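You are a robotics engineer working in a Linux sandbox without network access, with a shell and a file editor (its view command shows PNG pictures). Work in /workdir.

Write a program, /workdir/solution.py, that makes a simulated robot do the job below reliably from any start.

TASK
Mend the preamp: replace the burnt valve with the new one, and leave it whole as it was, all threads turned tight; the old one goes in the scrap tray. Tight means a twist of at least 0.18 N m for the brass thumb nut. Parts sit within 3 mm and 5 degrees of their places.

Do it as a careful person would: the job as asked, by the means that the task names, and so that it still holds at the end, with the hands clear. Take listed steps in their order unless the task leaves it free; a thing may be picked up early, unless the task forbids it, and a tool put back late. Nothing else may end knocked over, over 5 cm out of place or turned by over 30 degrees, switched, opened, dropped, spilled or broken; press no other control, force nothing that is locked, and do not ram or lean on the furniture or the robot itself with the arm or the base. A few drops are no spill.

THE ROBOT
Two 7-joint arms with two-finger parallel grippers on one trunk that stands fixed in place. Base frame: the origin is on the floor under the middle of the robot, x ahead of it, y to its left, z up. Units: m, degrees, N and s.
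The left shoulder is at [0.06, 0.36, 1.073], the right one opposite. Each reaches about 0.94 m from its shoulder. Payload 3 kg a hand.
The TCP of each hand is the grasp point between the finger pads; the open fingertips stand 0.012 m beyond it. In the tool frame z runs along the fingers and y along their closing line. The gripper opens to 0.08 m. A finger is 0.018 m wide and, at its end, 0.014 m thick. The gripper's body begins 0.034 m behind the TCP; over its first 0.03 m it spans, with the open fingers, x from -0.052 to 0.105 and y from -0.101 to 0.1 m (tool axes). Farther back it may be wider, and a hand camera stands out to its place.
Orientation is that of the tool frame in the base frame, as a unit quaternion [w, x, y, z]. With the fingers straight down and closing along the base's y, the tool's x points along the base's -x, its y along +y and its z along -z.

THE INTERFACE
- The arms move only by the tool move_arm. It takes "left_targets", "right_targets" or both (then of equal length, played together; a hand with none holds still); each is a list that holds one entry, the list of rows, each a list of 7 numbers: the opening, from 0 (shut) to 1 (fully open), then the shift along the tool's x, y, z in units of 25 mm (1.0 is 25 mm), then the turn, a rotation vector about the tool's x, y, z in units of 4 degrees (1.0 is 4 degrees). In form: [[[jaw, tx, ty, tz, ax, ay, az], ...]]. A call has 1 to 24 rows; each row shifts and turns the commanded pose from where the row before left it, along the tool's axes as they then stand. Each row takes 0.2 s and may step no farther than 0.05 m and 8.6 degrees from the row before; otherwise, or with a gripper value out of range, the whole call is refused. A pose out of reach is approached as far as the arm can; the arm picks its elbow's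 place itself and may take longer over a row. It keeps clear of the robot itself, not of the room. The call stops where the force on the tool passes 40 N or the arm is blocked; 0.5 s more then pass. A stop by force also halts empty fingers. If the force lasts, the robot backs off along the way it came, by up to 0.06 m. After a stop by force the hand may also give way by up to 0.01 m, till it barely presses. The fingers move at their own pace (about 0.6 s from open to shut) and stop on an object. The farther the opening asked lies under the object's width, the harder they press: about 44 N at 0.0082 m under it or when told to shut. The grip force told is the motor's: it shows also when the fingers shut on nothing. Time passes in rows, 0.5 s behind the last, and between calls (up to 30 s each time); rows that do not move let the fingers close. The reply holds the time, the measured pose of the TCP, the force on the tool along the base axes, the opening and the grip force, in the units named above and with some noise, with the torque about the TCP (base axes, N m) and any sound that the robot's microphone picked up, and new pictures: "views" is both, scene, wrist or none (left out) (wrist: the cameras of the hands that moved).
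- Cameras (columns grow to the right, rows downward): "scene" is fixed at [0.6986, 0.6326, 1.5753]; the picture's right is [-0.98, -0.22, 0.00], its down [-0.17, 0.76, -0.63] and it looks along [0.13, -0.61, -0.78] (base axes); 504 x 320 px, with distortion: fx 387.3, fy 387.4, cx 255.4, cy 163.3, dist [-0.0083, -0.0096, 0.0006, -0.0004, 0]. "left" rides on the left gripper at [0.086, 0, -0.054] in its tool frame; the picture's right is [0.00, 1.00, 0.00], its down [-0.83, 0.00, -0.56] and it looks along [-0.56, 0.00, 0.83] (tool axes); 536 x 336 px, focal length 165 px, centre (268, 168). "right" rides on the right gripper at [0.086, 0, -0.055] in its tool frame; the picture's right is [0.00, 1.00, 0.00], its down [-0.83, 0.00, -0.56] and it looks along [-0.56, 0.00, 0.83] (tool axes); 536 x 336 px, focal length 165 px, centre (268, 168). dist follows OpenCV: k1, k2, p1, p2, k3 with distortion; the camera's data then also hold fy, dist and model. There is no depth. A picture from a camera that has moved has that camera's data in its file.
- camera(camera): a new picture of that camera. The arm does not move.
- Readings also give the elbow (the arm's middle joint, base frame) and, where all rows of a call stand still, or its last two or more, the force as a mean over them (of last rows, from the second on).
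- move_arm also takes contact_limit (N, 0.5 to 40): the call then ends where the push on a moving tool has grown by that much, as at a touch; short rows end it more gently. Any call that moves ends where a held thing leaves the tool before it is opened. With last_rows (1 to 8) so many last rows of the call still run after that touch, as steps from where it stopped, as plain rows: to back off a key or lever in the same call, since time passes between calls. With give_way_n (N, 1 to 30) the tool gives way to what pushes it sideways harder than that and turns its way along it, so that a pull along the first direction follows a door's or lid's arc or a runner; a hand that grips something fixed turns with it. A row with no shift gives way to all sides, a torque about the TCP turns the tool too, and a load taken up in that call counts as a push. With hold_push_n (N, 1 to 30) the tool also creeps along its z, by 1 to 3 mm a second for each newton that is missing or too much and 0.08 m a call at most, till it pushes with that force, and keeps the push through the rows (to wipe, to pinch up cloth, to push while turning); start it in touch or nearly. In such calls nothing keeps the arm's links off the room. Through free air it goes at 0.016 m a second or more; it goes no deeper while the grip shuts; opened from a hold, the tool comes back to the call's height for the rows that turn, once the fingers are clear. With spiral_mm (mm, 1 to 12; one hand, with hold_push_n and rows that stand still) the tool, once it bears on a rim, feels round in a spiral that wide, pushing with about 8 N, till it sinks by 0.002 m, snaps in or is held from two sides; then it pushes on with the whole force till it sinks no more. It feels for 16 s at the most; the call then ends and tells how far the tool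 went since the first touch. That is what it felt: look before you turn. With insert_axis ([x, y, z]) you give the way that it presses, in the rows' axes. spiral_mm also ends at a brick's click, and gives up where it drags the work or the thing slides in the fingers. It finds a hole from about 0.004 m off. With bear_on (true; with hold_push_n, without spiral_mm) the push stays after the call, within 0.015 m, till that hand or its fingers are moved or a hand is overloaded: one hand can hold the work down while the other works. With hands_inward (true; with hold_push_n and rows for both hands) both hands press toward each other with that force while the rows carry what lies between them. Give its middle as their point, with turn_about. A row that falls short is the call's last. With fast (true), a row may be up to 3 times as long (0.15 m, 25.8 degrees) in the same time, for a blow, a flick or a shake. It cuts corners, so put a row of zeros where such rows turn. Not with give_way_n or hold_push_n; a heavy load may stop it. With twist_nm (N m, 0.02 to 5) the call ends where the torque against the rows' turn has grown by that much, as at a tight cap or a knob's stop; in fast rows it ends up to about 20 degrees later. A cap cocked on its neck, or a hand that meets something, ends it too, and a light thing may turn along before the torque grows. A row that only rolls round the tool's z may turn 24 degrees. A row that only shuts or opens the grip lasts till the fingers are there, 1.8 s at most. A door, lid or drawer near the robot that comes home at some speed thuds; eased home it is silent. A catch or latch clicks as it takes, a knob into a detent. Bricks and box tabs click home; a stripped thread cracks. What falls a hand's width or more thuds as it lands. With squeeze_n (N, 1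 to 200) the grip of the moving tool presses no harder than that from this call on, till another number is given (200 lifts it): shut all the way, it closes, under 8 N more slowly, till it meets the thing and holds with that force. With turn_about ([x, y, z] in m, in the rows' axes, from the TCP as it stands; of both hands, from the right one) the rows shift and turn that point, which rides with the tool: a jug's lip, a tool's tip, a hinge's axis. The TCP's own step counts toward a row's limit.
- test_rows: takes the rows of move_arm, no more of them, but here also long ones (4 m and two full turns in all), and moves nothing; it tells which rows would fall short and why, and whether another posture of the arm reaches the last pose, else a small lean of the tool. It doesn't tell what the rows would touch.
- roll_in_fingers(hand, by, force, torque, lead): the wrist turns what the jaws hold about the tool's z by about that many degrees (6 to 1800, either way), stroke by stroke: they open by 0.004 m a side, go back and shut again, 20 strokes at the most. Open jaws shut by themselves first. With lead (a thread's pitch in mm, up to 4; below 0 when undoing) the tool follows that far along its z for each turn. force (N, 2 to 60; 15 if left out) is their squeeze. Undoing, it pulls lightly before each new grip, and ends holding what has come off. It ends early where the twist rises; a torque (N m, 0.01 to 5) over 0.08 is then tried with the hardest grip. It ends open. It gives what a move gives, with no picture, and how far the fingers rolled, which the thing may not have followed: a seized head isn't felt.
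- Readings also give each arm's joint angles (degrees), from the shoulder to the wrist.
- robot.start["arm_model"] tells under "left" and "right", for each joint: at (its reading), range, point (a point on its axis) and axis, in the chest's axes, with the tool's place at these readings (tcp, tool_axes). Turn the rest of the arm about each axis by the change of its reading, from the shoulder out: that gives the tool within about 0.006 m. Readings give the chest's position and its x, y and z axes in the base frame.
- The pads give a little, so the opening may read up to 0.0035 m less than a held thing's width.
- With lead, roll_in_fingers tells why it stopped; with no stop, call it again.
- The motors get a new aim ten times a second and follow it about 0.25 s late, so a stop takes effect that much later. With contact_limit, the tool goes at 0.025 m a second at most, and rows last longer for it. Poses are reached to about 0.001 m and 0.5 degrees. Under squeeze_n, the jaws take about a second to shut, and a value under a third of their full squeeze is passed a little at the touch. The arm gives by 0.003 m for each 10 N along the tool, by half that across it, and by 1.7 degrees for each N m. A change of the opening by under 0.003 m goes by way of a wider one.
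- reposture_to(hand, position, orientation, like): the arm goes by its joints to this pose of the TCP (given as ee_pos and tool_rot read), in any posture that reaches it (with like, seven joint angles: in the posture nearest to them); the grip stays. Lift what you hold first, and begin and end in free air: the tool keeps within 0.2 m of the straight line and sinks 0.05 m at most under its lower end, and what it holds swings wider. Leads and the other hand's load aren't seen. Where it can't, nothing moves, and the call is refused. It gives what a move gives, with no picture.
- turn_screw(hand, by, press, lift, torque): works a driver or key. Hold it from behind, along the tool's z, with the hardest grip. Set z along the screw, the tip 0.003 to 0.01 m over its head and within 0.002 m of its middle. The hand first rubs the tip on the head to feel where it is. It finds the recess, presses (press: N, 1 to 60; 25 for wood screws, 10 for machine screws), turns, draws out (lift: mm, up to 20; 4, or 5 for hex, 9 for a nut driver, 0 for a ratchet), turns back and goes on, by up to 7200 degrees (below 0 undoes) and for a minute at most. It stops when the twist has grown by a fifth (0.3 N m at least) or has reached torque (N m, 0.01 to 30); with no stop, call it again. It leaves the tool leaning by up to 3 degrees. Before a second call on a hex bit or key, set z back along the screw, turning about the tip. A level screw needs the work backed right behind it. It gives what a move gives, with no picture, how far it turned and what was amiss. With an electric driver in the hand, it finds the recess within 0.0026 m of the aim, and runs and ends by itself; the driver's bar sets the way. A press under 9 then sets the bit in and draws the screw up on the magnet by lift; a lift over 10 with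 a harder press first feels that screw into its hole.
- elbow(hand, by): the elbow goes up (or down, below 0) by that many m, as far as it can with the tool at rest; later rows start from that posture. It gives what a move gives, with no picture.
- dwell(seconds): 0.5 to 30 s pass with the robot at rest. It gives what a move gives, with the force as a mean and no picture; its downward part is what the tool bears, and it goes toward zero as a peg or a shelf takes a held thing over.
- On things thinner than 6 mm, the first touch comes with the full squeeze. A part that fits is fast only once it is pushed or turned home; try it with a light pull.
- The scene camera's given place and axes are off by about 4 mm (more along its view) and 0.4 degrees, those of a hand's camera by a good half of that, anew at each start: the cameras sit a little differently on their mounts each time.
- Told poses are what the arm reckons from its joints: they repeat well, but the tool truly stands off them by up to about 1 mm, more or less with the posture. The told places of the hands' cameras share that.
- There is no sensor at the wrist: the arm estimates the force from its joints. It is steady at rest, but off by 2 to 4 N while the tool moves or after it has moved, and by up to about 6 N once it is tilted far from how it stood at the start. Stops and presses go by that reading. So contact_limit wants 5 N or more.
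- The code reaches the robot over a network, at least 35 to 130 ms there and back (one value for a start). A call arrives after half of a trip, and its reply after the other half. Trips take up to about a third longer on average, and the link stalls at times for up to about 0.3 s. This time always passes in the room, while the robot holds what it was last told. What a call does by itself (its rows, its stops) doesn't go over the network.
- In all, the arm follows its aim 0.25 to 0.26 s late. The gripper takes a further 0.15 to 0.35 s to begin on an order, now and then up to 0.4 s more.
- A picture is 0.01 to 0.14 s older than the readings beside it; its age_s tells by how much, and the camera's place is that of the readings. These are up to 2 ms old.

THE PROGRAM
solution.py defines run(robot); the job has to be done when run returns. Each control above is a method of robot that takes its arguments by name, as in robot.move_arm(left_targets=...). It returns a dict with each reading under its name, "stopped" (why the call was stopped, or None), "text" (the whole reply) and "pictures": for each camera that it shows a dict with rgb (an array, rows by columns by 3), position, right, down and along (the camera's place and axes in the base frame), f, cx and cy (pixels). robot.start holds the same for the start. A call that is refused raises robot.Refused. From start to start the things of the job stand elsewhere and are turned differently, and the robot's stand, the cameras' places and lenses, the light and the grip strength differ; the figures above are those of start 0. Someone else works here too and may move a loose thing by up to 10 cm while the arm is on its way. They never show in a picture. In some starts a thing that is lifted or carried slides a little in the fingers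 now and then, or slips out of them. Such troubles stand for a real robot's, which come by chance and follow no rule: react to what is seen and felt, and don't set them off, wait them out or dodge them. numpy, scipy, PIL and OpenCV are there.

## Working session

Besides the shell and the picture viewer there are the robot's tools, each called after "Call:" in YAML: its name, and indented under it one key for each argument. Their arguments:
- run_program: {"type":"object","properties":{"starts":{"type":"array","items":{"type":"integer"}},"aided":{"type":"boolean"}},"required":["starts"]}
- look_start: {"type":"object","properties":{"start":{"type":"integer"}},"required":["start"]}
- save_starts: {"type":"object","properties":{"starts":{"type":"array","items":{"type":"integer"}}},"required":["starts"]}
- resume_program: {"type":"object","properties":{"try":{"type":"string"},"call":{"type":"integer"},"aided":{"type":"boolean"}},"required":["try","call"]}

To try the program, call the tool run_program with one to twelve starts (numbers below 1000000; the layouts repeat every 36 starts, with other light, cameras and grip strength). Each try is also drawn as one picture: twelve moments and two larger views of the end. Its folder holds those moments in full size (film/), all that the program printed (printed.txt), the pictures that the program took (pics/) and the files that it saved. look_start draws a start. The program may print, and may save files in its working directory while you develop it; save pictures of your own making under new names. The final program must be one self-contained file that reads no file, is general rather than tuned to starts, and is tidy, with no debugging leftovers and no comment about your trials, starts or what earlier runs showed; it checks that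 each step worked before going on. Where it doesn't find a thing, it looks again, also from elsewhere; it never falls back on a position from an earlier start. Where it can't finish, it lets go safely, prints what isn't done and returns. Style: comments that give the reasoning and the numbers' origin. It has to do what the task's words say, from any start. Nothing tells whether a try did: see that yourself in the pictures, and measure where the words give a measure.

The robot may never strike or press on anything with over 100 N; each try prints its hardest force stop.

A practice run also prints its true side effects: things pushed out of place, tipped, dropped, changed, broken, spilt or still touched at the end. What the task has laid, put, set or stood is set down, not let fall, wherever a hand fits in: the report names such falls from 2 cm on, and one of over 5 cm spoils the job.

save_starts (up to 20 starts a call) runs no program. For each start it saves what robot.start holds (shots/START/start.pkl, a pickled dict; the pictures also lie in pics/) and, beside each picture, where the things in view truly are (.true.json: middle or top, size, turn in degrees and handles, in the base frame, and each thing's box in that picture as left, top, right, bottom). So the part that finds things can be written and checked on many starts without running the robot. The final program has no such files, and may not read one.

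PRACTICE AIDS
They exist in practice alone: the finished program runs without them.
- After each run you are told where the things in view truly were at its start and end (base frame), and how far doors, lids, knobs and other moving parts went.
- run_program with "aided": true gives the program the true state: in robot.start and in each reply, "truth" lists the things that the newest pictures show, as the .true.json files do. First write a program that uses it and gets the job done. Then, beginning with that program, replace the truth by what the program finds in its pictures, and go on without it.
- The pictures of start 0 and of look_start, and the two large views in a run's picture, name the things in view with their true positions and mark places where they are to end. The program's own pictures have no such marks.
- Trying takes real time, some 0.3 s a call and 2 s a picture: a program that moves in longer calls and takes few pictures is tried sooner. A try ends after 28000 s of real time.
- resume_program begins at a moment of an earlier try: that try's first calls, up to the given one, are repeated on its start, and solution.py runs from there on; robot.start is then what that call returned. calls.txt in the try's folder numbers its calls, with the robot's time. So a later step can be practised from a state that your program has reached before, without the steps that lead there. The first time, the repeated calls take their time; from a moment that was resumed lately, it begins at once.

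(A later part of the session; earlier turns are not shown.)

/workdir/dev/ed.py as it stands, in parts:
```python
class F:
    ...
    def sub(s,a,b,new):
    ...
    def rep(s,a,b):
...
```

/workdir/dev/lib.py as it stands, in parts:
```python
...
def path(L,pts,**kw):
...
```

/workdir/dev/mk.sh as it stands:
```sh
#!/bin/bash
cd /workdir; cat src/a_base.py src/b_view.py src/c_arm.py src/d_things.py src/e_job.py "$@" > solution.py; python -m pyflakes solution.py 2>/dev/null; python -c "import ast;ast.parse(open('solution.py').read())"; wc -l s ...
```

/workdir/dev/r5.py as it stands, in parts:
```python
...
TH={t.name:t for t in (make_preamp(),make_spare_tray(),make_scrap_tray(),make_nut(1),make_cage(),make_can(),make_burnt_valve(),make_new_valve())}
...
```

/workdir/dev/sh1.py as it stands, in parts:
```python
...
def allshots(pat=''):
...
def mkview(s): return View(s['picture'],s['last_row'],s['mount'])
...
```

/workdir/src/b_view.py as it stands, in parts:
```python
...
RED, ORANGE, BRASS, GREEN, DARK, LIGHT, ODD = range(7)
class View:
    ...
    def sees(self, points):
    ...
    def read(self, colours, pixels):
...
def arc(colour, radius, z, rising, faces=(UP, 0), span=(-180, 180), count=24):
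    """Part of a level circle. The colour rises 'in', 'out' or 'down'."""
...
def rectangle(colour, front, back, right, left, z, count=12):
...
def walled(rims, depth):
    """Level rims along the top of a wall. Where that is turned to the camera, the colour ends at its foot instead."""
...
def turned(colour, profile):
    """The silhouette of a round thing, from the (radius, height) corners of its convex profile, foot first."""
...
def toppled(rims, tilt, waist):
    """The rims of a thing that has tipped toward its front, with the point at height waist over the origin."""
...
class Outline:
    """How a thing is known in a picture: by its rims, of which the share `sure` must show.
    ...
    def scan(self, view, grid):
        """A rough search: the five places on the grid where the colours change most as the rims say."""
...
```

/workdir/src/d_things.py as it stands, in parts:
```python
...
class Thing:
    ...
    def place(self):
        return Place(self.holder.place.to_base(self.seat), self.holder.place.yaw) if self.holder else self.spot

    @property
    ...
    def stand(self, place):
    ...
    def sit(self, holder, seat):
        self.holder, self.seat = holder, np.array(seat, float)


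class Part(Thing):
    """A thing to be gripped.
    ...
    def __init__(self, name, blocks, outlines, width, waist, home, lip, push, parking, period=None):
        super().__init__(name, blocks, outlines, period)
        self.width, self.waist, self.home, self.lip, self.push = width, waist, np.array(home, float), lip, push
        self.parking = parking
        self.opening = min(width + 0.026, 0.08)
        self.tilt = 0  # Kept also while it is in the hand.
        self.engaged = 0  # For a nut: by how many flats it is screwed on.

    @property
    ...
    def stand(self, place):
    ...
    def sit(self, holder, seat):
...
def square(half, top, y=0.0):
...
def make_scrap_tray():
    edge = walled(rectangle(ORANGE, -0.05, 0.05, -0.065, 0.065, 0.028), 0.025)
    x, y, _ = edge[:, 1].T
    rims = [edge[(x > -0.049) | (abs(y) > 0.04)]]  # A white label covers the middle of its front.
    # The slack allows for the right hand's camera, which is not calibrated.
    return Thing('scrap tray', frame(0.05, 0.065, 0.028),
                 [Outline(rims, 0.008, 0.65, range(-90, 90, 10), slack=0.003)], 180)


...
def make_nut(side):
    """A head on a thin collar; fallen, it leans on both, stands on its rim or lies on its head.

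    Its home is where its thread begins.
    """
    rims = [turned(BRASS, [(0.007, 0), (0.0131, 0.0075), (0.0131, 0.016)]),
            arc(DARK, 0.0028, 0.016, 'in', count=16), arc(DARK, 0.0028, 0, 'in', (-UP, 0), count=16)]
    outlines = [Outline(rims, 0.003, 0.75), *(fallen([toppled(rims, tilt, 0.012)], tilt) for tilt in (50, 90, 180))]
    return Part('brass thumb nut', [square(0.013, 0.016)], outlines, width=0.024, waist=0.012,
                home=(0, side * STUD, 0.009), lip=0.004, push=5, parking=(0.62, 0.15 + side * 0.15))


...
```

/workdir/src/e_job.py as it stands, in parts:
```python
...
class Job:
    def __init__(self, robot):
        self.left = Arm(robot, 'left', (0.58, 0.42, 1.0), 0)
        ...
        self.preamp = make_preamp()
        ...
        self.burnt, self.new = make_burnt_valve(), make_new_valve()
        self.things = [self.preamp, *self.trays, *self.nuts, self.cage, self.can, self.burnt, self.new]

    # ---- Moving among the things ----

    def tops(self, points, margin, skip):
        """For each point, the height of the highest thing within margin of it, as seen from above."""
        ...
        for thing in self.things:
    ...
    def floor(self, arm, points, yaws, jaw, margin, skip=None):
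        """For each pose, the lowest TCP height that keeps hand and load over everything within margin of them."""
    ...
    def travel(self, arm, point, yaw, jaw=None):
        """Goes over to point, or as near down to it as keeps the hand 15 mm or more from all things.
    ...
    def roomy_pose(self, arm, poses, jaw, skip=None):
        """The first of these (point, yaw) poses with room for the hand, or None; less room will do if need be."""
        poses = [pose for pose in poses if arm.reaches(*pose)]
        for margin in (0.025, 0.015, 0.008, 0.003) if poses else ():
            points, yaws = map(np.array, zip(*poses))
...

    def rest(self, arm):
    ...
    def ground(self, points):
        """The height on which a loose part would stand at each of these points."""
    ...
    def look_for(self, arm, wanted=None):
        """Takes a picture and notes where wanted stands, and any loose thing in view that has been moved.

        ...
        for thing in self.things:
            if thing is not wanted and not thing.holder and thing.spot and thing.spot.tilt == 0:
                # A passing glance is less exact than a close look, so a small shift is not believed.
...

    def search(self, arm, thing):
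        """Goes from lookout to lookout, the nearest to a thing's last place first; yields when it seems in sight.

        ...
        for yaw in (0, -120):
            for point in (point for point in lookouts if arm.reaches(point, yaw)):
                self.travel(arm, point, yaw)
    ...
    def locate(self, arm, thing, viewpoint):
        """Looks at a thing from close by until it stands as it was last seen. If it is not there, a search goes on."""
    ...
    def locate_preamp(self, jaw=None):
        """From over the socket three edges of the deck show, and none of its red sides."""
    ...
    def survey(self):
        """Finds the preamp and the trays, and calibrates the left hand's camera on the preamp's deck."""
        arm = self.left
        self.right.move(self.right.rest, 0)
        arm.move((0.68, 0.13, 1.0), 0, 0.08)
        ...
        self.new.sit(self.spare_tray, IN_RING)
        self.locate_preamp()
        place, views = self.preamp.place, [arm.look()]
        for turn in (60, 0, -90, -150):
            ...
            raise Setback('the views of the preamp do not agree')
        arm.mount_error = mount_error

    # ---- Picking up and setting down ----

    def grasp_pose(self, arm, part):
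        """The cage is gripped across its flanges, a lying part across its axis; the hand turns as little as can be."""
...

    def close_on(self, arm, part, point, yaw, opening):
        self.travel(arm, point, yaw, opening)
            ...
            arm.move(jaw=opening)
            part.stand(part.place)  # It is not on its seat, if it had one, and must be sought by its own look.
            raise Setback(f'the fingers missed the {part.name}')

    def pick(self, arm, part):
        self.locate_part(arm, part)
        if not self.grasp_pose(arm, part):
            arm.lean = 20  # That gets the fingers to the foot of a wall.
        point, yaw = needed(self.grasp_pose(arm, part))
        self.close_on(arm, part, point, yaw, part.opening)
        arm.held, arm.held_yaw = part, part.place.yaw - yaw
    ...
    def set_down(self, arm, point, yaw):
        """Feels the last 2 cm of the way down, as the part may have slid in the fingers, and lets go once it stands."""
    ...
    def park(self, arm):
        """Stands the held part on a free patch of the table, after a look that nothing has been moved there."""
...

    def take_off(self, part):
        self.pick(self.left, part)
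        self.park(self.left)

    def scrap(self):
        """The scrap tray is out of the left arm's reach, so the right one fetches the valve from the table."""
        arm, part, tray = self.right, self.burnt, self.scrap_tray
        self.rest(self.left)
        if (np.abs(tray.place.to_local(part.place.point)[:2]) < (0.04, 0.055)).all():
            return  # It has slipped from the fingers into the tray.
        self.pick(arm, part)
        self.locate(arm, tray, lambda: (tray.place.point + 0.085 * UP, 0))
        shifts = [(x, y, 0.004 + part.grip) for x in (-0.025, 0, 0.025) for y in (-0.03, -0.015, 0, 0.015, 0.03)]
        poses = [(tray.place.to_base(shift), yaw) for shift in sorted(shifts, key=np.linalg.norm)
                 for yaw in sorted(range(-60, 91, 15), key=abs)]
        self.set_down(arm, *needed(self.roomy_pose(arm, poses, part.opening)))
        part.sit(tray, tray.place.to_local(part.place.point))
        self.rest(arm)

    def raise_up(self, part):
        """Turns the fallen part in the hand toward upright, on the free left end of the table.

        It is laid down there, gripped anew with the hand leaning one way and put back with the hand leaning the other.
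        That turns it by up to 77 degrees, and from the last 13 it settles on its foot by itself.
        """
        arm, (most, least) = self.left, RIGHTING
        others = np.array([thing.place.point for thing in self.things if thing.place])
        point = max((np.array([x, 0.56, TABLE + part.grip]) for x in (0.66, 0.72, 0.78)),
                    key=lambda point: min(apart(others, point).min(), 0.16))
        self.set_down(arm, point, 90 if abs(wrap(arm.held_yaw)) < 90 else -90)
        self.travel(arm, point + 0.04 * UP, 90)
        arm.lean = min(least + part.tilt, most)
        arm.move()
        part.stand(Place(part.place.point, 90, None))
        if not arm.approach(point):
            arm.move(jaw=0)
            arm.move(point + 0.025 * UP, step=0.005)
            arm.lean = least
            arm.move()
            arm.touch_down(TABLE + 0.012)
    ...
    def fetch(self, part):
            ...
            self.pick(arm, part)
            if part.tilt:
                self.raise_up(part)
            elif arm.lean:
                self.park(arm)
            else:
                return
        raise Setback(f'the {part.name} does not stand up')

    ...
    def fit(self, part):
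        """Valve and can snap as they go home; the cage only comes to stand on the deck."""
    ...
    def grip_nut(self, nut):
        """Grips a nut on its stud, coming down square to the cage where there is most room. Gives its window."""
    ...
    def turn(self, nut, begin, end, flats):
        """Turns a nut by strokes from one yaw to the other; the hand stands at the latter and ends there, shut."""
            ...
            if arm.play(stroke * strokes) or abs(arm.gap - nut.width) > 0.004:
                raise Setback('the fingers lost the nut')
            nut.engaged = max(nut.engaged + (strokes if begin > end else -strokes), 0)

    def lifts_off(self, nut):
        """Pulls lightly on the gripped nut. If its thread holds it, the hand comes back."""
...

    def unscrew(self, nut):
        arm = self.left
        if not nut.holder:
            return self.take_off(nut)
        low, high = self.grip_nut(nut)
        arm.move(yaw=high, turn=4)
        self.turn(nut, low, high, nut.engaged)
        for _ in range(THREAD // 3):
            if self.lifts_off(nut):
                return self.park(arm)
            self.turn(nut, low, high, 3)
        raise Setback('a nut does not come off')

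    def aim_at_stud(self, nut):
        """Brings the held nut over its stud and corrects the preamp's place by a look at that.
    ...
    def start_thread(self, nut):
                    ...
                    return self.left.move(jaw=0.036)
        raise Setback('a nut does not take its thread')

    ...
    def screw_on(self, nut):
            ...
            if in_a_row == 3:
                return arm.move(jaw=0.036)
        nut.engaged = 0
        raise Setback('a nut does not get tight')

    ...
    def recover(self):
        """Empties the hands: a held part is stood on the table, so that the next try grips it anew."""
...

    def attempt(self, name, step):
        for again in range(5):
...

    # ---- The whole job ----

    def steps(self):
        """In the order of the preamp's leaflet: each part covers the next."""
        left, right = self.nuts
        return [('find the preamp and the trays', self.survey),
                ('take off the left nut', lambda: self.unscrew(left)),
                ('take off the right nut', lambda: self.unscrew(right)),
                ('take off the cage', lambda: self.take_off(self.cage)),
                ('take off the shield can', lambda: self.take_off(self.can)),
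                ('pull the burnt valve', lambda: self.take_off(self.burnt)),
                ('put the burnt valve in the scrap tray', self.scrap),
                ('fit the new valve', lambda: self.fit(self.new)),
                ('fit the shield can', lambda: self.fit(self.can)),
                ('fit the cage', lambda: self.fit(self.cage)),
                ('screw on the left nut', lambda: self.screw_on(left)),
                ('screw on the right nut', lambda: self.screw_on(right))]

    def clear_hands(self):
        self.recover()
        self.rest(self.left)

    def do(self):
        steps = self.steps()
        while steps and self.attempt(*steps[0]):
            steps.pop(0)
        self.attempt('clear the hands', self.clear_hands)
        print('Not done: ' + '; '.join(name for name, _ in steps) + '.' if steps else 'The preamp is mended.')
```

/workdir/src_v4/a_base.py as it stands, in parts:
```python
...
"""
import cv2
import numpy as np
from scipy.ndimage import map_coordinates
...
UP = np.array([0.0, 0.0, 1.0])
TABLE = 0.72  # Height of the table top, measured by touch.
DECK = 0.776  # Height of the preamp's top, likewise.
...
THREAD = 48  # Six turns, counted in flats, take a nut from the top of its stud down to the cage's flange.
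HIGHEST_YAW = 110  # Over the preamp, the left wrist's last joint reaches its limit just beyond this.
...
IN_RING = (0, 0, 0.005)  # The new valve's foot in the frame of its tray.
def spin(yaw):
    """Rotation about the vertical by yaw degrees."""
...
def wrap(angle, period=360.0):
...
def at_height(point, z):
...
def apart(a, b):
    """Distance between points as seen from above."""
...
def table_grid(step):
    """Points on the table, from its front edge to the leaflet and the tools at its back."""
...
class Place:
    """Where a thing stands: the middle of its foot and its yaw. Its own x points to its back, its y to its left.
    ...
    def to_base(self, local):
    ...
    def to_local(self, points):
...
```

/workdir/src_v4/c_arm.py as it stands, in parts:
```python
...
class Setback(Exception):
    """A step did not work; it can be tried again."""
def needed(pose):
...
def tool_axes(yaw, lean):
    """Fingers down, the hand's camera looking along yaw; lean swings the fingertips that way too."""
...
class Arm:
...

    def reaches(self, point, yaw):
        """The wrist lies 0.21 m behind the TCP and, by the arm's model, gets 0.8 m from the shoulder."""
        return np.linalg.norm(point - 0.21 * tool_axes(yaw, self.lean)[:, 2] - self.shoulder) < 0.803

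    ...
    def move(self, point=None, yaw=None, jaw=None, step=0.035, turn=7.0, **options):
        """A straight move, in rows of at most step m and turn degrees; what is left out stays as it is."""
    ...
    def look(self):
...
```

View /workdir/m0.png

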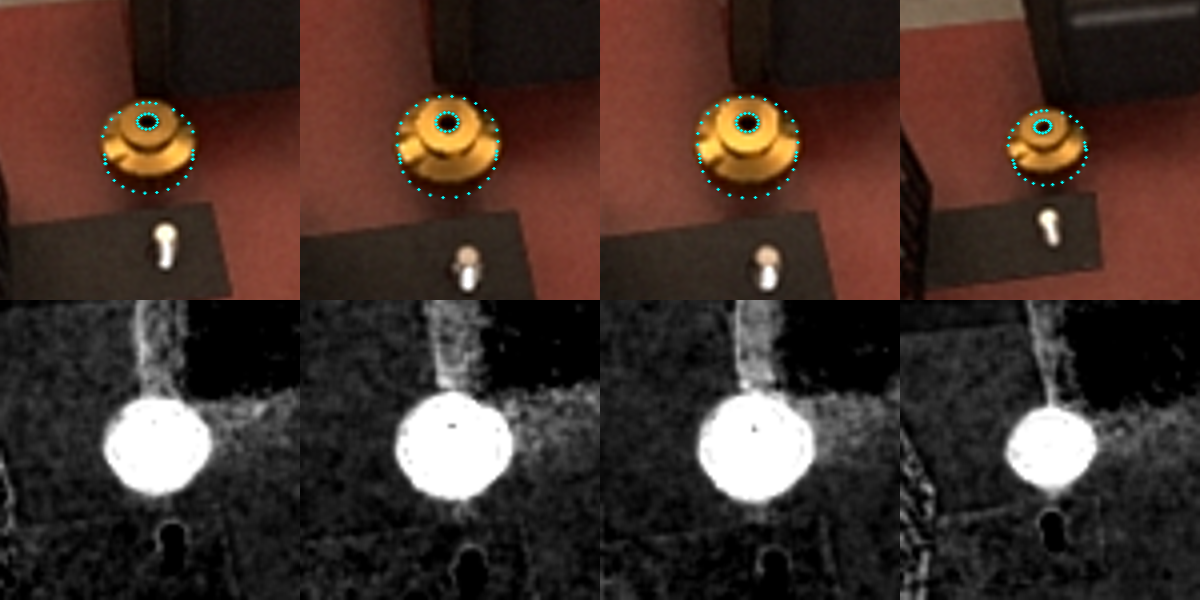

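```bash
cd /workdir && cat dev/r13.py; cat dev/sh1.py | head -40
```

```text
import sys; sys.path.insert(0,'/workdir/dev')
from r12 import *
D=data(); keep=[]; cnt={}
for s,t in D:
    k=(s['run'][:3],round(t['tilt']/10)); cnt[k]=cnt.get(k,0)+1
    if cnt[k]<=8 and k!=('031',5): keep.append((s,t))
D=keep
def mk(rh,rc,zl,n,slack,zt=.016,rt=None,hole=.003):
    rims=[turned(BRASS,np.array(((rc,0),(rh,zl),(rh,zt)) if not rt else ((rc,0),(rh,zl),(rh,zt-.002),(rt,zt)))),arc(DARK,hole,zt,"in",count=n),arc(DARK,hole,0,'in',(-UP,0),count=n)]
    return [Outline([toppled(rims,t,.012)],.004,.7,range(0,360,20) if t%180 else None,slack,t) for t in (0,50,90,180)]
V=[mkview(s) for s,t in D]
def guesses(i):
    (s,t),v=D[i],V[i]; c=np.array(t['centre']); z=TABLE if c[2]<.76 else DECK; out=[]
    for o in nut():
        g=table_grid(o.step); g[:,2]=z; g=g[v.sees(g)&(np.linalg.norm((g-c)[:,:2],axis=1)<.03)]
        out.append([f[1] for f in sorted([o.fit(v,q) for q in o.scan(v,g)],key=lambda f:-f[0])[:2]] if len(g) else [])
    return out
with Pool(2) as P: G=P.map(guesses,range(len(D)))
def ev(par):
    O=mk(*par); res={}
    for (s,t),v,g in zip(D,V,G):
        if not g[0] or not v.sees(np.array(t['centre'])): continue
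        k=int(np.argmin([abs(t['tilt']-o.tilt) for o in O])); sc=[max(o.fit(v,q)[0] for q in qs) for o,qs in zip(O,g)]
        res.setdefault(O[k].tilt,[]).append((sc[k],sc[k]-max(sc[:k]+sc[k+1:])))
    return str(par)+' '+' | '.join(f"{k}: min{np.min(r,0)[0]:.2f} med{np.median(r,0)[0]:.2f} marg{np.min(r,0)[1]:.2f},{np.median(r,0)[1]:.2f}" for k,r in sorted(res.items()))
with Pool(2) as P:
    for l in P.imap(ev,eval(sys.argv[1])): print(l)
import sys; sys.path.insert(0,'/workdir/dev')
from slides import *
RUNS=[d.split('/')[-2] for d in sorted(glob.glob('/workdir/runs/*/shots.pkl'))]
def allshots(pat=''):
    import re
    for r in RUNS:
        if re.search(pat,r):
            for i,s in enumerate(shots(r)):
                s['run']=r; s['i']=i; yield s
exec(open('/workdir/src/a_base.py').read()); exec(open('/workdir/src/b_view.py').read()); exec(open('/workdir/src/c_arm.py').read()); exec(open('/workdir/src/d_things.py').read())
def tru(s,name=None):
    name=name or s['name']
    f=[t for t in s['truth'] if t['name']==name and 'centre' in t]
    if not f: return None
    ref=s['prior'][0] if s['prior'] is not None else s['tcp']
    return min(f,key=lambda t:apart(t['centre'],ref))
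def mkview(s): return View(s['picture'],s['last_row'],s['mount'])
def crop(v,p,half,scale,img=None):
    u=v.project(np.array(p)); im=Image.fromarray(v.picture['rgb'] if img is None else img).crop((int(u[0])-half,int(u[1])-half,int(u[0])+half,int(u[1])+half)).resize((2*half*scale,)*2,Image.BICUBIC)
    return np.array(im.convert('RGB'))[::-1,::-1]
```

```bash
cd /workdir && cat dev/r12.py
```

```text
import os; os.environ['OMP_NUM_THREADS']=os.environ['OPENBLAS_NUM_THREADS']='1'
import sys; sys.path.insert(0,'/workdir/dev')
from r5 import *
from multiprocessing import Pool
cv2.setNumThreads(1)
def nut(prof=((.0065,0),(.0128,.008),(.0128,.016)),slack=0):
    rims=[turned(BRASS,np.array(prof)),arc(DARK,.003,.016,'in',count=12),arc(DARK,.003,0,'in',(-UP,0),count=12)]
    return [Outline([toppled(rims,t,.012)],.004,.7,range(0,360,20) if t%180 else None,slack,t) for t in (0,50,90,180)]
def data():
    D=[]
    for s in allshots('034|031|029_start(39|86|42)'):
        if s['held']: continue
        if D and D[-1][0]['n']==s['n'] and D[-1][0]['run']==s['run']: continue
        for t in s['truth']:
            if 'nut' in t['name'] and s['tcp'][2]-t['centre'][2]>.055 and apart(t['centre'],s['tcp'])<.12 and not (t['tilt']==0 and t['centre'][2]>.75): D.append((s,t))
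    return D
def one(a):
    s,t,O=a; v=mkview(s); c=np.array(t['centre']); z=TABLE if c[2]<.76 else DECK
    if not v.sees(c): return None
    out=[]
    for o in O:
        g=table_grid(o.step); g[:,2]=z; g=g[v.sees(g)&(np.linalg.norm((g-c)[:,:2],axis=1)<.03)]
        out.append(max([o.fit(v,q) for q in o.scan(v,g)],key=lambda f:f[0]))
    return out
if __name__=='__main__':
    D=data(); O=nut(); ims=[]
    with Pool(2) as P: R=P.map(one,[(s,t,O) for s,t in D])
    rows={}
    for (s,t),r in zip(D,R):
        if r is None: continue
        k=int(np.argmin([abs(t['tilt']-o.tilt) for o in O])); sc=[f[0] for f in r]; q=r[k][1]
        rows.setdefault((s['run'][:3],O[k].tilt),[]).append(f"{sc[k]:.2f}/{max(sc[:k]+sc[k+1:]):.2f}"+(f"y{wrap(q.yaw):.0f}" if k in (1,2) else '')+f"e{apart(q.point,t['centre'])*1000:.0f}")
        if s['run'][:3]=='034' and len(rows[(s['run'][:3],O[k].tilt)])<=6 or s['run'][:3]=='031' and k==1 and len(ims)<6: ims.append(drawo(mkview(s),O[k],q,4,(200,200)))
    for k,l in rows.items(): print(k,len(l),' '.join(l[:16]))
    sheet(ims[:30],6)
```

```bash
cd /workdir && cat > dev/r22.py <<'E'
import os; os.environ['OMP_NUM_THREADS']=os.environ['OPENBLAS_NUM_THREADS']='1'
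import sys; sys.path.insert(0,'/workdir/dev')
from r5 import *
from multiprocessing import Pool
cv2.setNumThreads(1)
# joint fit of the nut's profile to traced edges, per stance
D=[]; cnt={}
for s in allshots('034|031|035|040|041_start(109|100|101|102)'):
    if s['held'] or s['name']!='brass thumb nut': continue
    for t in s['truth']:
        if 'nut' in t['name'] and s['tcp'][2]-t['centre'][2]>.055 and apart(t['centre'],s['tcp'])<.06 and not (t['tilt']==0 and t['centre'][2]>.75):
            k=(s['run'],round(t['tilt']/10)); cnt[k]=cnt.get(k,0)+1
            if cnt[k]<=4: D.append((s,t))
print({k:min(v,4) for k,v in cnt.items()})
V=[mkview(s) for s,t in D]
def mk(prof,hole=.0028,zt=.016,zb=0,n=16,slack=0):
    rims=[turned(BRASS,np.array(prof)/1000),arc(DARK,hole,zt,"in",count=n),arc(DARK,hole,zb,'in',(-UP,0),count=n)]
    return [Outline([toppled(rims,t,.012)],.004,.7,range(0,360,15) if t%180 else None,slack,t) for t in (0,50,90,180)]
def guesses(i):
    (s,t),v=D[i],V[i]; c=np.array(t['centre']); z=TABLE if c[2]<.76 else DECK; out=[]
    for o in TH['brass thumb nut'].outlines:
        g=table_grid(o.step); g[:,2]=z; g=g[v.sees(g)&(np.linalg.norm((g-c)[:,:2],axis=1)<.02)]
        out.append([f[1] for f in sorted([o.fit(v,q) for q in o.scan(v,g)],key=lambda f:-f[0])[:3]] if len(g) else [])
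    return out
with Pool(2) as P: G=P.map(guesses,range(len(D)))
def ev(par):
    O=mk(*par); res={}
    for (s,t),v,g in zip(D,V,G):
        if not g[0] or not v.sees(np.array(t['centre'])): continue
        k=int(np.argmin([abs(t['tilt']-o.tilt) for o in O])); sc=[max(o.fit(v,q)[0] for q in qs) for o,qs in zip(O,g)]
        res.setdefault((O[k].tilt,'D' if t['centre'][2]>.76 else 'T'),[]).append((sc[k],sc[k]-max(sc[:k]+sc[k+1:])))
    return str(par)+'\n   '+' | '.join(f"{k[0]}{k[1]}: {np.min(r,0)[0]:.2f},{np.median(r,0)[0]:.2f} m{np.min(r,0)[1]:.2f},{np.median(r,0)[1]:.2f}" for k,r in sorted(res.items()))
with Pool(2) as P:
    for l in P.imap(ev,eval(sys.argv[1])): print(l)
E
time python dev/r22.py "[([(7,0),(13.1,7.5),(13.1,16)],),([(7,0),(13.1,7.5),(13.1,14),(11.5,16)],),([(7,0),(13,8),(13,13),(10,16)],),([(7,0),(13,8),(13,15)],.0028,.015),([(7,0),(12.7,8),(12.7,16)],),([(7.5,0),(13,7),(13,14),(11.5,16)],.0025),([(7.5,0),(13,8),(13,14.5),(11.5,16)],.0028,.016,0.001),([(8,0),(13,8),(13,14.5),(11.5,16)],.0028,.016,0,24)]"
```

```text
{('031_start86', 18): 4, ('031_start86', 5): 1, ('031_start86', 0): 4, ('034_start39', 0): 1, ('034_start39', 5): 4, ('034_start39', 9): 4, ('034_start39', 18): 4, ('040_start86', 18): 3, ('040_start86', 0): 3, ('041_start100', 0): 4, ('041_start101', 0): 2, ('041_start102', 0): 2, ('041_start109', 18): 4}
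([(7, 0), (13.1, 7.5), (13.1, 16)],)
   0T: 0.96,1.00 m0.13,0.24 | 50D: 0.51,0.51 m-0.21,-0.21 | 50T: 0.80,0.89 m0.15,0.25 | 90T: 0.72,0.82 m0.11,0.14 | 180D: 0.61,0.84 m-0.13,0.09 | 180T: 0.83,0.98 m0.13,0.26
([(7, 0), (13.1, 7.5), (13.1, 14), (11.5, 16)],)
   0T: 0.74,0.87 m0.04,0.13 | 50D: 0.50,0.50 m-0.16,-0.16 | 50T: 0.72,0.90 m0.07,0.23 | 90T: 0.72,0.79 m0.04,0.10 | 180D: 0.59,0.82 m-0.09,0.05 | 180T: 0.78,0.93 m0.04,0.15
([(7, 0), (13, 8), (13, 13), (10, 16)],)
   0T: 0.70,0.74 m0.02,0.09 | 50D: 0.57,0.57 m-0.05,-0.05 | 50T: 0.70,0.88 m0.11,0.20 | 90T: 0.66,0.74 m0.05,0.07 | 180D: 0.61,0.73 m-0.07,-0.02 | 180T: 0.75,0.84 m-0.02,0.05
([(7, 0), (13, 8), (13, 15)], 0.0028, 0.015)
   0T: 0.85,0.93 m0.09,0.17 | 50D: 0.53,0.53 m-0.17,-0.17 | 50T: 0.72,0.89 m-0.02,0.23 | 90T: 0.70,0.72 m-0.04,0.02 | 180D: 0.59,0.72 m-0.09,0.02 | 180T: 0.72,0.83 m0.00,0.11
([(7, 0), (12.7, 8), (12.7, 16)],)
   0T: 0.78,0.83 m0.07,0.15 | 50D: 0.49,0.49 m-0.20,-0.20 | 50T: 0.78,0.91 m0.09,0.25 | 90T: 0.70,0.84 m0.09,0.15 | 180D: 0.57,0.70 m-0.09,0.01 | 180T: 0.67,0.83 m-0.03,0.11
([(7.5, 0), (13, 7), (13, 14), (11.5, 16)], 0.0025)
   0T: 0.72,0.83 m0.00,0.12 | 50D: 0.48,0.48 m-0.18,-0.18 | 50T: 0.70,0.92 m0.07,0.24 | 90T: 0.72,0.82 m0.11,0.14 | 180D: 0.59,0.80 m-0.09,0.01 | 180T: 0.83,0.91 m0.00,0.11
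([(7.5, 0), (13, 8), (13, 14.5), (11.5, 16)], 0.0028, 0.016, 0.001)
   0T: 0.72,0.84 m0.02,0.13 | 50D: 0.50,0.50 m-0.16,-0.16 | 50T: 0.72,0.91 m0.11,0.22 | 90T: 0.72,0.79 m0.04,0.10 | 180D: 0.57,0.77 m-0.11,0.02 | 180T: 0.76,0.87 m0.02,0.13
([(8, 0), (13, 8), (13, 14.5), (11.5, 16)], 0.0028, 0.016, 0, 24)
   0T: 0.76,0.86 m0.09,0.19 | 50D: 0.48,0.48 m-0.13,-0.13 | 50T: 0.57,0.91 m-0.06,0.30 | 90T: 0.56,0.76 m-0.07,0.06 | 180D: 0.65,0.76 m-0.06,0.09 | 180T: 0.81,0.87 m0.11,0.19
real	0m45.401s
user	1m21.600s
sys	0m0.686s
```

```bash
cd /workdir && cat > dev/r23.py <<'E'
import sys; sys.path.insert(0,'/workdir/dev')
for f in 'a_base b_view c_arm d_things e_job'.split(): exec(open(f'/workdir/src/{f}.py').read())
class R: start={s+k:v for s in('left','right') for k,v in(('_tool_rot',[0,0,1,0]),('_ee_pos',[.6,.3,1]),('_finger_gap',.08))}
J=Job(R); P=Place((.765,.12,DECK),0); J.preamp.stand(P); J.spare_tray.stand(Place((.81,.335,TABLE))); J.scrap_tray.stand(Place((.8,-.15,TABLE)))
a=J.left; nut=J.nuts[1]
def room(pt,lean,margin,back=0,jaw=.05):
    a.lean=lean; yaws=np.arange(-140,110,10.); pts=np.array([pt+.018*UP-back*spin(y)[:,0]*np.sign(lean) for y in yaws])
    ok=np.array([a.reaches(p,y) for p,y in zip(pts,yaws)])
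    return (ok&(J.floor(a,pts,yaws,jaw,margin,nut)<pts[:,2]-.001)).any()
rows={}
for k,parts in enumerate(([J.cage,J.can,J.burnt],[J.can,J.burnt],[])):
    for p in (J.cage,J.can,J.burnt): p.sit(J.preamp,p.home) if p in parts else p.stand(None)
    for x in np.arange(.13,-.09,-.01):
        s=''
        for y in np.arange(.14,-.18,-.01):
            pt=P.to_base((x,y,0)); pt[2]=J.ground(pt[None])[0]
            if J.tops(pt[None],.0115,nut)[0]>pt[2]+.004: s+='#'; continue
            for c,par in (('.',(0,.006)),('l',(20,.006)),('n',(-25,.006)),('N',(-45,.006)),('b',(20,.006,.005)),('B',(-25,.006,.005)),('3',(0,.003)),('4',(20,.003)),('5',(-25,.003))):
                if room(pt,*par,jaw=.04): s+=c; break
            else: s+='X'
        rows.setdefault(round(x,2),[]).append(s)
for x,r in rows.items(): print(f'{x:5.2f}',*r,sep='  ')
E
time python dev/r23.py
```

```text
 0.13  XXXXXXXXXXXXXXXXXXXXXXXXXXXXXXXX  XXXXXXXXXXXXXXXXXXXXXXXXXXXXXXXX  XXXXXXXXXXXXXXXXXXXXXXXXXXXXXXXX
 0.12  XXXXXXXXXXXXXXXXXXXXXXXXXXXXXXXX  XXXXXXXXXXXXXXXXXXXXXXXXXXXXXXXX  XXXXXXXXXXXXXXXXXXXXXXXXXXXXXXXX
 0.11  XXX###########################XX  XXX###########################XX  XXX###########################XX
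 0.10  XXX#X#####XXXn5XXXXX##########XX  XXX#X#####XXXnnXXXXX##########XX  XXX#X#####XXXnnXNNXX##########XX
 0.09  lXX#b#####XX5XXXXXXX##########XX  lXX#b#####XXBn4bXXXX##########XX  lXX#b#####XXBlbbNNXX##########XX
 0.08  llX#b#####XXXXXXXXXX##########XX  llX#b#####XX44Xl44XX##########XX  llX#b#####XBnn4lnnnX##########XX
 0.07  llX#.#####XXXXXXXXXX##########XX  llX#.#####n44XXX44XX##########XX  llX#.#####nnllllllnX##########XX
 0.06  llX#.#####XXXXXXXXXX##########XX  llX#.#####...3XXX44X##########XX  llX#.#####....llllnB##########XX
 0.05  llX#.4X3XXXXXXXXXXXX##########XX  llX#.lXb....XXXXXXXX##########XX  llX#...b.....n...lll##########XX
 0.04  llX#.33XXXXXXXXXXXXX##########XX  llX#.......3XXXXXX3X##########XX  llX#.........lll...l##########XX
 0.03  .lB#.33XXXX#######XXXXXXXXXbl#XX  .lB#.....334XXXXXX3X4XXXXXXbl#XX  .lB#........lll....llbbbbbbbl#XX
 0.02  .lB#.b3XXXX#######XXXXXXXXXbl#XX  .lB#....3X3b#####X3X344XXX4ll#XX  .lB#.....4..#####..4lllllllll#XX
 0.01  .lB#..###XX#######XX###XXXlll#XX  .lB#..###.4b#####X3X###X4blll#XX  .lB#..###...#####..b###ll.lll#XX
 0.00  .lB#..###XX#######XX###Xbl..l#XX  .lB#..###.4X#####X33###bNl..l#XX  .lB#..###..l#####l..###ll...l#XX
-0.01  .lb#..###XX#######XX###lll...#XX  .lb#..###.bX#####X33###l.....#XX  .lb#..###...#####l..###l.....#XX
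-0.02  .lb#..llXXX#######XXXlll.....#XX  .lb#....ll3l#####X33bl.......#XX  .lb#........#####l...........#XX
-0.03  .lb#...lbbX#######Xbbl.......#X3  .lb#.....llllbXblNbbl........#X3  .lb#..........5..............#X3
-0.04  .ll#...llllbXXXXXbllll.......#n3  .ll#........lllll............#n3  .ll#.........................#n3
-0.05  ..l###########################l.  ..l###########################l.  ..l###########################l.
-0.06  ..lllbbbbXXXX##############XXll.  ..lllbbbbXXXX##############XXll.  ..lllbbbbXXXX##############XXll.
-0.07  .........lbbb##############bl...  .........lbbb##############bl...  .........lbbb##############bl...
-0.08  .........lllllllllll............  ................................  ................................
real	0m19.762s
user	0m19.726s
sys	0m0.126s
```

```bash
cd /workdir && cat > dev/r24.py <<'E'
import os; os.environ['OMP_NUM_THREADS']=os.environ['OPENBLAS_NUM_THREADS']='1'
import sys; sys.path.insert(0,'/workdir/dev')
from r5 import *
from multiprocessing import Pool
cv2.setNumThreads(1)
name='scrap tray'; D=[]; cnt={}
for s in allshots('029|038|040|041'):
    if s['side']!='right' or not s['truth']: continue
    t=[t for t in s['truth'] if t['name']==name]
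    if not t or s['name']!=name: continue
    cnt[s['run']]=cnt.get(s['run'],0)+1
    if cnt[s['run']]<=(5 if '108' in s['run'] else 1): t=t[0]; D.append((mkview(s),Place(at_height(t.get('centre',t.get('top')),TABLE),t['yaw']+90),s['tcp'],s['run'][9:]))
print(len(D))
def mk(hx,hy,top,inset,slack,step=.008):
    edge=walled(rectangle(ORANGE,-hx,hx,-hy,hy,top),top-.003)
    n=len(edge)//2; edge[n:,1]+=inset*edge[n:,3]
    x,y,_=edge[:,1].T
    return Outline([edge[(x>-hx+.001+inset)|(abs(y)>.04)]],step,.65,range(-90,90,10),slack=slack)
def ev(par):
    o=mk(*par); T=[];F=[];E=[]
    for v,p,c,r in D:
        sc,q=o.fit(v,p); T.append(sc); E.append(apart(q.point,p.point)*1000)
        g=table_grid(o.step); g=g[v.sees(g)&(apart(g,p.point)<.11)]; R=[o.fit(v,q) for q in o.scan(v,g)]
        F.append(max([s for s,q in R if apart(q.point,p.point)>.012 or abs(wrap(q.yaw-p.yaw,180))>20]+[0]))
    return f"{par} true {np.sort(T)[:4].round(2)} med {np.median(T):.2f} err {np.sort(E)[-2:].round(1)} false {np.sort(F)[-4:].round(2)} marg {np.min(np.array(T)-F):.2f}"
with Pool(2) as P:
    for l in P.imap(ev,eval(sys.argv[1])): print(l,flush=True)
E
time python dev/r24.py "[(.05,.065,.028,0,.003),(.05,.065,.028,0,.005),(.049,.064,.028,0,.003),(.049,.064,.028,0,.004),(.049,.064,.028,.003,.004),(.048,.063,.028,0,.004),(.049,.064,.028,0,.005),(.049,.064,.028,0,.006)]"
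```

```text
26
(0.05, 0.065, 0.028, 0, 0.003) true [0.57 0.6  0.62 0.72] med 0.93 err [5.  8.3] false [0.79 0.81 0.81 0.88] marg -0.13
(0.05, 0.065, 0.028, 0, 0.005) true [0.92 0.92 0.92 0.95] med 0.97 err [3.7 3.9] false [0.79 0.81 0.81 0.88] marg 0.12
(0.049, 0.064, 0.028, 0, 0.003) true [0.65 0.65 0.7  0.72] med 0.93 err [5. 6.] false [0.79 0.81 0.81 0.88] marg -0.16
(0.049, 0.064, 0.028, 0, 0.004) true [0.82 0.82 0.88 0.92] med 0.95 err [4.8 5.1] false [0.79 0.81 0.85 0.88] marg -0.02
(0.049, 0.064, 0.028, 0.003, 0.004) true [0.7  0.8  0.87 0.92] med 0.95 err [5.9 6.4] false [0.8  0.81 0.85 0.88] marg -0.15
(0.048, 0.063, 0.028, 0, 0.004) true [0.62 0.65 0.65 0.7 ] med 0.94 err [5.8 7. ] false [0.79 0.8  0.85 0.88] marg -0.22
(0.049, 0.064, 0.028, 0, 0.005) true [0.88 0.92 0.92 0.92] med 0.97 err [4.5 4.7] false [0.8  0.81 0.85 0.88] marg 0.03
(0.049, 0.064, 0.028, 0, 0.006) true [0.92 0.95 0.95 0.95] med 1.00 err [4.2 4.5] false [0.8  0.81 0.85 0.88] marg 0.10
real	0m35.211s
user	1m4.818s
sys	0m0.816s
```

```bash
cd /workdir && cat > /tmp/p.py <<'E'
import sys; sys.path.insert(0,'/workdir/dev')
from ed import F
with F('d_things.py') as f:
    f.rep('''        return Place(self.holder.place.to_base(self.seat), self.holder.place.yaw) if self.holder else self.spot
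''','''        under = self.holder and self.holder.place
        return Place(under.to_base(self.seat), under.yaw) if under else self.spot
''')
    f.rep('''self.holder, self.seat = holder, np.array(seat, float)''','''self.spot, self.holder, self.seat = None, holder, np.array(seat, float)''')
    f.rep('''min(width + 0.026, 0.08)''','''width + 0.022''')
    f.rep('''        self.engaged = 0  # For a nut: by how many flats it is screwed on.
''','''        self.engaged, self.tight = 0, False  # For a nut: by how many flats it is screwed on, and whether it is tight.
''')
    f.rep('''[Outline(rims, 0.008, 0.65, range(-90, 90, 10), slack=0.003)]''','''[Outline(rims, 0.008, 0.8, range(-90, 90, 10), slack=0.005)]''')
    f.rep('''    return Part('brass thumb nut', [square(0.013, 0.016)], outlines, width=0.024, waist=0.012,
''','''    name = 'left thumb nut' if side > 0 else 'right thumb nut'
    return Part(name, [square(0.013, 0.016)], outlines, width=0.024, waist=0.012,
''')
with F('e_job.py') as f:
    f.sub('''        self.things = [''','''    # ---- Moving among''','''        self.parts = [*self.nuts, self.cage, self.can, self.burnt, self.new]  # Each covers the next.
        self.things = [self.preamp, *self.trays, *self.parts]
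        for part in self.parts[:-1]:
            part.sit(self.preamp, part.home)
        for nut in self.nuts:
            nut.engaged, nut.tight = THREAD, True
        self.new.sit(self.spare_tray, IN_RING)
        self.surveyed = False

''')
    f.rep('''for margin in (0.025, 0.015, 0.008, 0.003) if poses else ():''','''for margin in (0.025, 0.015, 0.009, 0.005) if poses else ():''')
    f.rep('''            if thing is not wanted and not thing.holder and thing.spot and thing.spot.tilt == 0:''','''            if thing is not wanted and thing.spot and thing.spot.tilt == 0:''')
    f.rep('''            elif apart(before.point, thing.place.point) < 0.006 and abs(wrap(before.yaw - thing.place.yaw)) < 20 \\
                    and before.tilt == thing.place.tilt:
''','''            elif apart(before.point, thing.place.point) < 0.006:
''')
    f.sub('''        arm = self.left
        self.right.move(self.right.rest, 0)''','''        self.locate_preamp()
        place, views''','''        for arm, y, things in ((self.right, -0.2, [self.scrap_tray]), (self.left, 0.15, [self.preamp, self.spare_tray])):
            self.rest(self.right)
            self.travel(arm, np.array([0.72, y, 0.98]), 0, 0.08)
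            for thing in things:
                if not self.look_for(arm, thing):
                    next(self.search(arm, thing))
''')
    f.rep('''        place, views = self.preamp.place, [arm.look()]''','''        arm, place, views = self.left, self.preamp.place, [self.left.look()]''')
    f.rep('''        arm.mount_error = mount_error
''','''        arm.mount_error, self.surveyed = mount_error, True
''')
    f.sub('''    def grasp_pose(''','''    def close_on(''','''    def plan_grasp(self, arm, part):
        """The pose in which to grip a part, or None. Sets the hand's lean for it.

        The cage is gripped across its flanges, a lying part across its axis; the hand turns as little as can be.
        At the foot of a wall it has to lean away from that, and to take the part a little off its middle.
        """
        place = part.place
        yaws = place.yaw + np.arange(-360, 361, 180 if part.period or part.tilt in (50, 90) else 10)
        yaws = sorted(yaws[(yaws > -150) & (yaws < HIGHEST_YAW)], key=lambda yaw: abs(yaw - wrap(place.yaw, 60)))
        for arm.lean, aside in ((arm.usual_lean, 0), (20, -0.005), (-25, 0.005)):
            poses = [(place.point + spin(yaw) @ [aside, 0, part.grip], yaw) for yaw in yaws]
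            pose = self.roomy_pose(arm, poses, part.opening, part)
            if pose:
                return pose
        return None

    def locate_part(self, arm, part):
        """Looks from over the grasp, where nothing is in the camera's way."""
        def viewpoint():
            point, yaw = self.plan_grasp(arm, part) or (part.place.point + part.grip * UP, 0)
            arm.lean = arm.usual_lean if arm.reaches(point + 0.07 * UP, yaw, arm.usual_lean) else 20
            return point + 0.07 * UP, yaw, part.opening

        if part.holder is self.preamp:
            self.locate_preamp(part.opening)
        else:
            self.locate(arm, part.holder or part, viewpoint)

''')
    f.rep('''            part.stand(part.place)  # It is not on its seat, if it had one, and must be sought by its own look.
''','''            if not part.engaged:
                part.stand(part.place)  # It is not on its seat, if it had one, and must be sought by its own look.
''')
    f.rep('''        if not self.grasp_pose(arm, part):
            arm.lean = 20  # That gets the fingers to the foot of a wall.
        point, yaw = needed(self.grasp_pose(arm, part))
''','''        point, yaw = needed(self.plan_grasp(arm, part))
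''')
    f.sub('''    def take_off(self, part):''','''    def raise_up(''','''    def take_off(self, part):
        if part.engaged:
            self.unscrew(part)
        else:
            self.pick(self.left, part)
        self.park(self.left)

    def gather(self, part):
        """Takes a fallen part off the deck or, while the hand has no room for that, the parts that stand beside it."""
        self.locate_part(self.left, part)
        room, self.left.lean = self.plan_grasp(self.left, part), 0
        self.take_off(part if room or not self.fitted() else self.fitted()[0])

    def is_scrapped(self):
        """Whether the burnt valve is inside the scrap tray, by a look at the tray from where all its rim shows."""
        tray = self.scrap_tray
        self.locate(self.right, tray, lambda: (tray.place.point + 0.16 * UP, 0))
        seat = tray.place.to_local(self.burnt.place.point)
        if abs(seat[0]) < 0.04 and abs(seat[1]) < 0.055:
            self.burnt.sit(tray, seat)
        return self.burnt.holder is tray

    def scrap(self, part):
        """The scrap tray is out of the left arm's reach, so the right one fetches the valve from the table."""
        arm, tray = self.right, self.scrap_tray
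        self.rest(self.left)
        if self.is_scrapped():
            return  # It has slipped from the fingers into the tray.
        self.pick(arm, part)
        self.travel(arm, tray.place.point + 0.085 * UP, 0)
        self.look_for(arm)
        shifts = [(x, y, 0.004 + part.grip) for x in (-0.025, 0, 0.025) for y in (-0.03, -0.015, 0, 0.015, 0.03)]
        poses = [(tray.place.to_base(shift), yaw) for shift in sorted(shifts, key=np.linalg.norm)
                 for yaw in sorted(range(-60, 91, 15), key=abs)]
        self.set_down(arm, *needed(self.roomy_pose(arm, poses, part.opening)))
        if not self.is_scrapped():
            raise Setback('the burnt valve missed the scrap tray')

''')
    f.rep('''            if part.tilt:
                self.raise_up(part)
            elif arm.lean:
                self.park(arm)
''','''            if arm.lean:
                self.park(arm)
            elif part.tilt:
                self.raise_up(part)
''')
    f.sub('''    def unscrew(self, nut):''','''    def aim_at_stud''','''    def unscrew(self, nut):
        """Ends with the nut in the hand."""
        low, high = self.grip_nut(nut)
        nut.tight = False
        self.left.move(yaw=high, turn=4)
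        self.turn(nut, low, high, nut.engaged)
        for _ in range(THREAD // 3):
            if self.lifts_off(nut):
                return
            self.turn(nut, low, high, 3)
        raise Setback(f'the {nut.name} does not come off')

''')
    f.rep('''            nut.engaged = max(nut.engaged + (strokes if begin > end else -strokes), 0)''','''            nut.engaged = max(nut.engaged + (strokes if begin > end else -strokes), 1)''')
    f.rep('''raise Setback('the fingers lost the nut')''','''raise Setback(f'the fingers lost the {nut.name}')''')
    f.rep('''raise Setback('a nut does not take its thread')''','''raise Setback(f'the {nut.name} does not take its thread')''')
    f.rep('''                return arm.move(jaw=0.036)
        nut.engaged = 0
        raise Setback('a nut does not get tight')''','''                nut.tight = True
                return arm.move(jaw=0.036)
        nut.engaged = 0
        raise Setback(f'the {nut.name} does not get tight')''')
    f.sub('''    def attempt(self, name, step):''',None,'''    # ---- The whole job ----

    def fitted(self):
        return [part for part in self.parts if part.holder is self.preamp]

    def steps(self):
        """What is left to do, as (name, action). It follows from where the parts are, and so takes in any setback."""
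        def each(wording, action, parts):
            return [(wording.format(part.name), partial(action, part)) for part in parts]

        fitted = self.fitted()
        coming_off = fitted if self.burnt in fitted else []
        staying = [part for part in fitted if part not in coming_off]
        on_deck = [part for part in self.parts if part.spot and part.spot.point[2] > DECK - 0.01]
        return [*[('find the preamp and the trays', self.survey)] * (not self.surveyed),
                *each('take the fallen {} off the deck', self.gather, on_deck),
                *each('take off the {}', self.take_off, coming_off),
                *each('put the {} in the scrap tray', self.scrap, [self.burnt] * (self.burnt.holder in (None, self.preamp))),
                *each('fit the {}', self.fit, [part for part in (self.new, self.can, self.cage) if part not in staying]),
                *each('screw on the {}', self.screw_on,
                      [nut for nut in self.nuts[::-1] if not (nut in staying and nut.tight)])]

    def attempt(self, action):
        try:
            action()
        except Exception as setback:  # Whatever went wrong, the hands must still be emptied.
            print(f'Setback: {setback}.')
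            return False
        return True

    def next_step(self):
        self.recover()
        for _, action in self.steps()[:1]:
            action()

    def clear_hands(self):
        self.recover()
        self.rest(self.left)

    def do(self):
        """Goes on till nothing is left, six setbacks come in a row or it has taken five times the usual 12 steps."""
        in_a_row = 0
        for _ in range(60):
            in_a_row = 0 if self.attempt(self.next_step) else in_a_row + 1
            if in_a_row == 6 or not self.steps():
                break
        for _ in range(3):
            if self.attempt(self.clear_hands):
                break
        left_to_do = '; '.join(name for name, _ in self.steps())
        print(f'Not done: {left_to_do}.' if left_to_do else 'The preamp is mended.')
''')
with F('c_arm.py') as f:
    f.rep('''    def reaches(self, point, yaw):''','''    def reaches(self, point, yaw, lean):''')
    f.rep('''tool_axes(yaw, self.lean)[:, 2] - self.shoulder''','''tool_axes(yaw, lean)[:, 2] - self.shoulder''')
with F('e_job.py') as f:
    f.rep('''if arm.reaches(*pose)]''','''if arm.reaches(*pose, arm.lean)]''')
    f.rep('''if arm.reaches(point, yaw)):''','''if arm.reaches(point, yaw, arm.lean)):''')
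with F('a_base.py') as f:
    f.rep('''import cv2
''','''from functools import partial

import cv2
''')
E
python /tmp/p.py; awk 'length>120{print FILENAME": "FNR}' src/*.py
```

```text
src/e_job.py: 170
src/e_job.py: 541
src/e_job.py: 542
```

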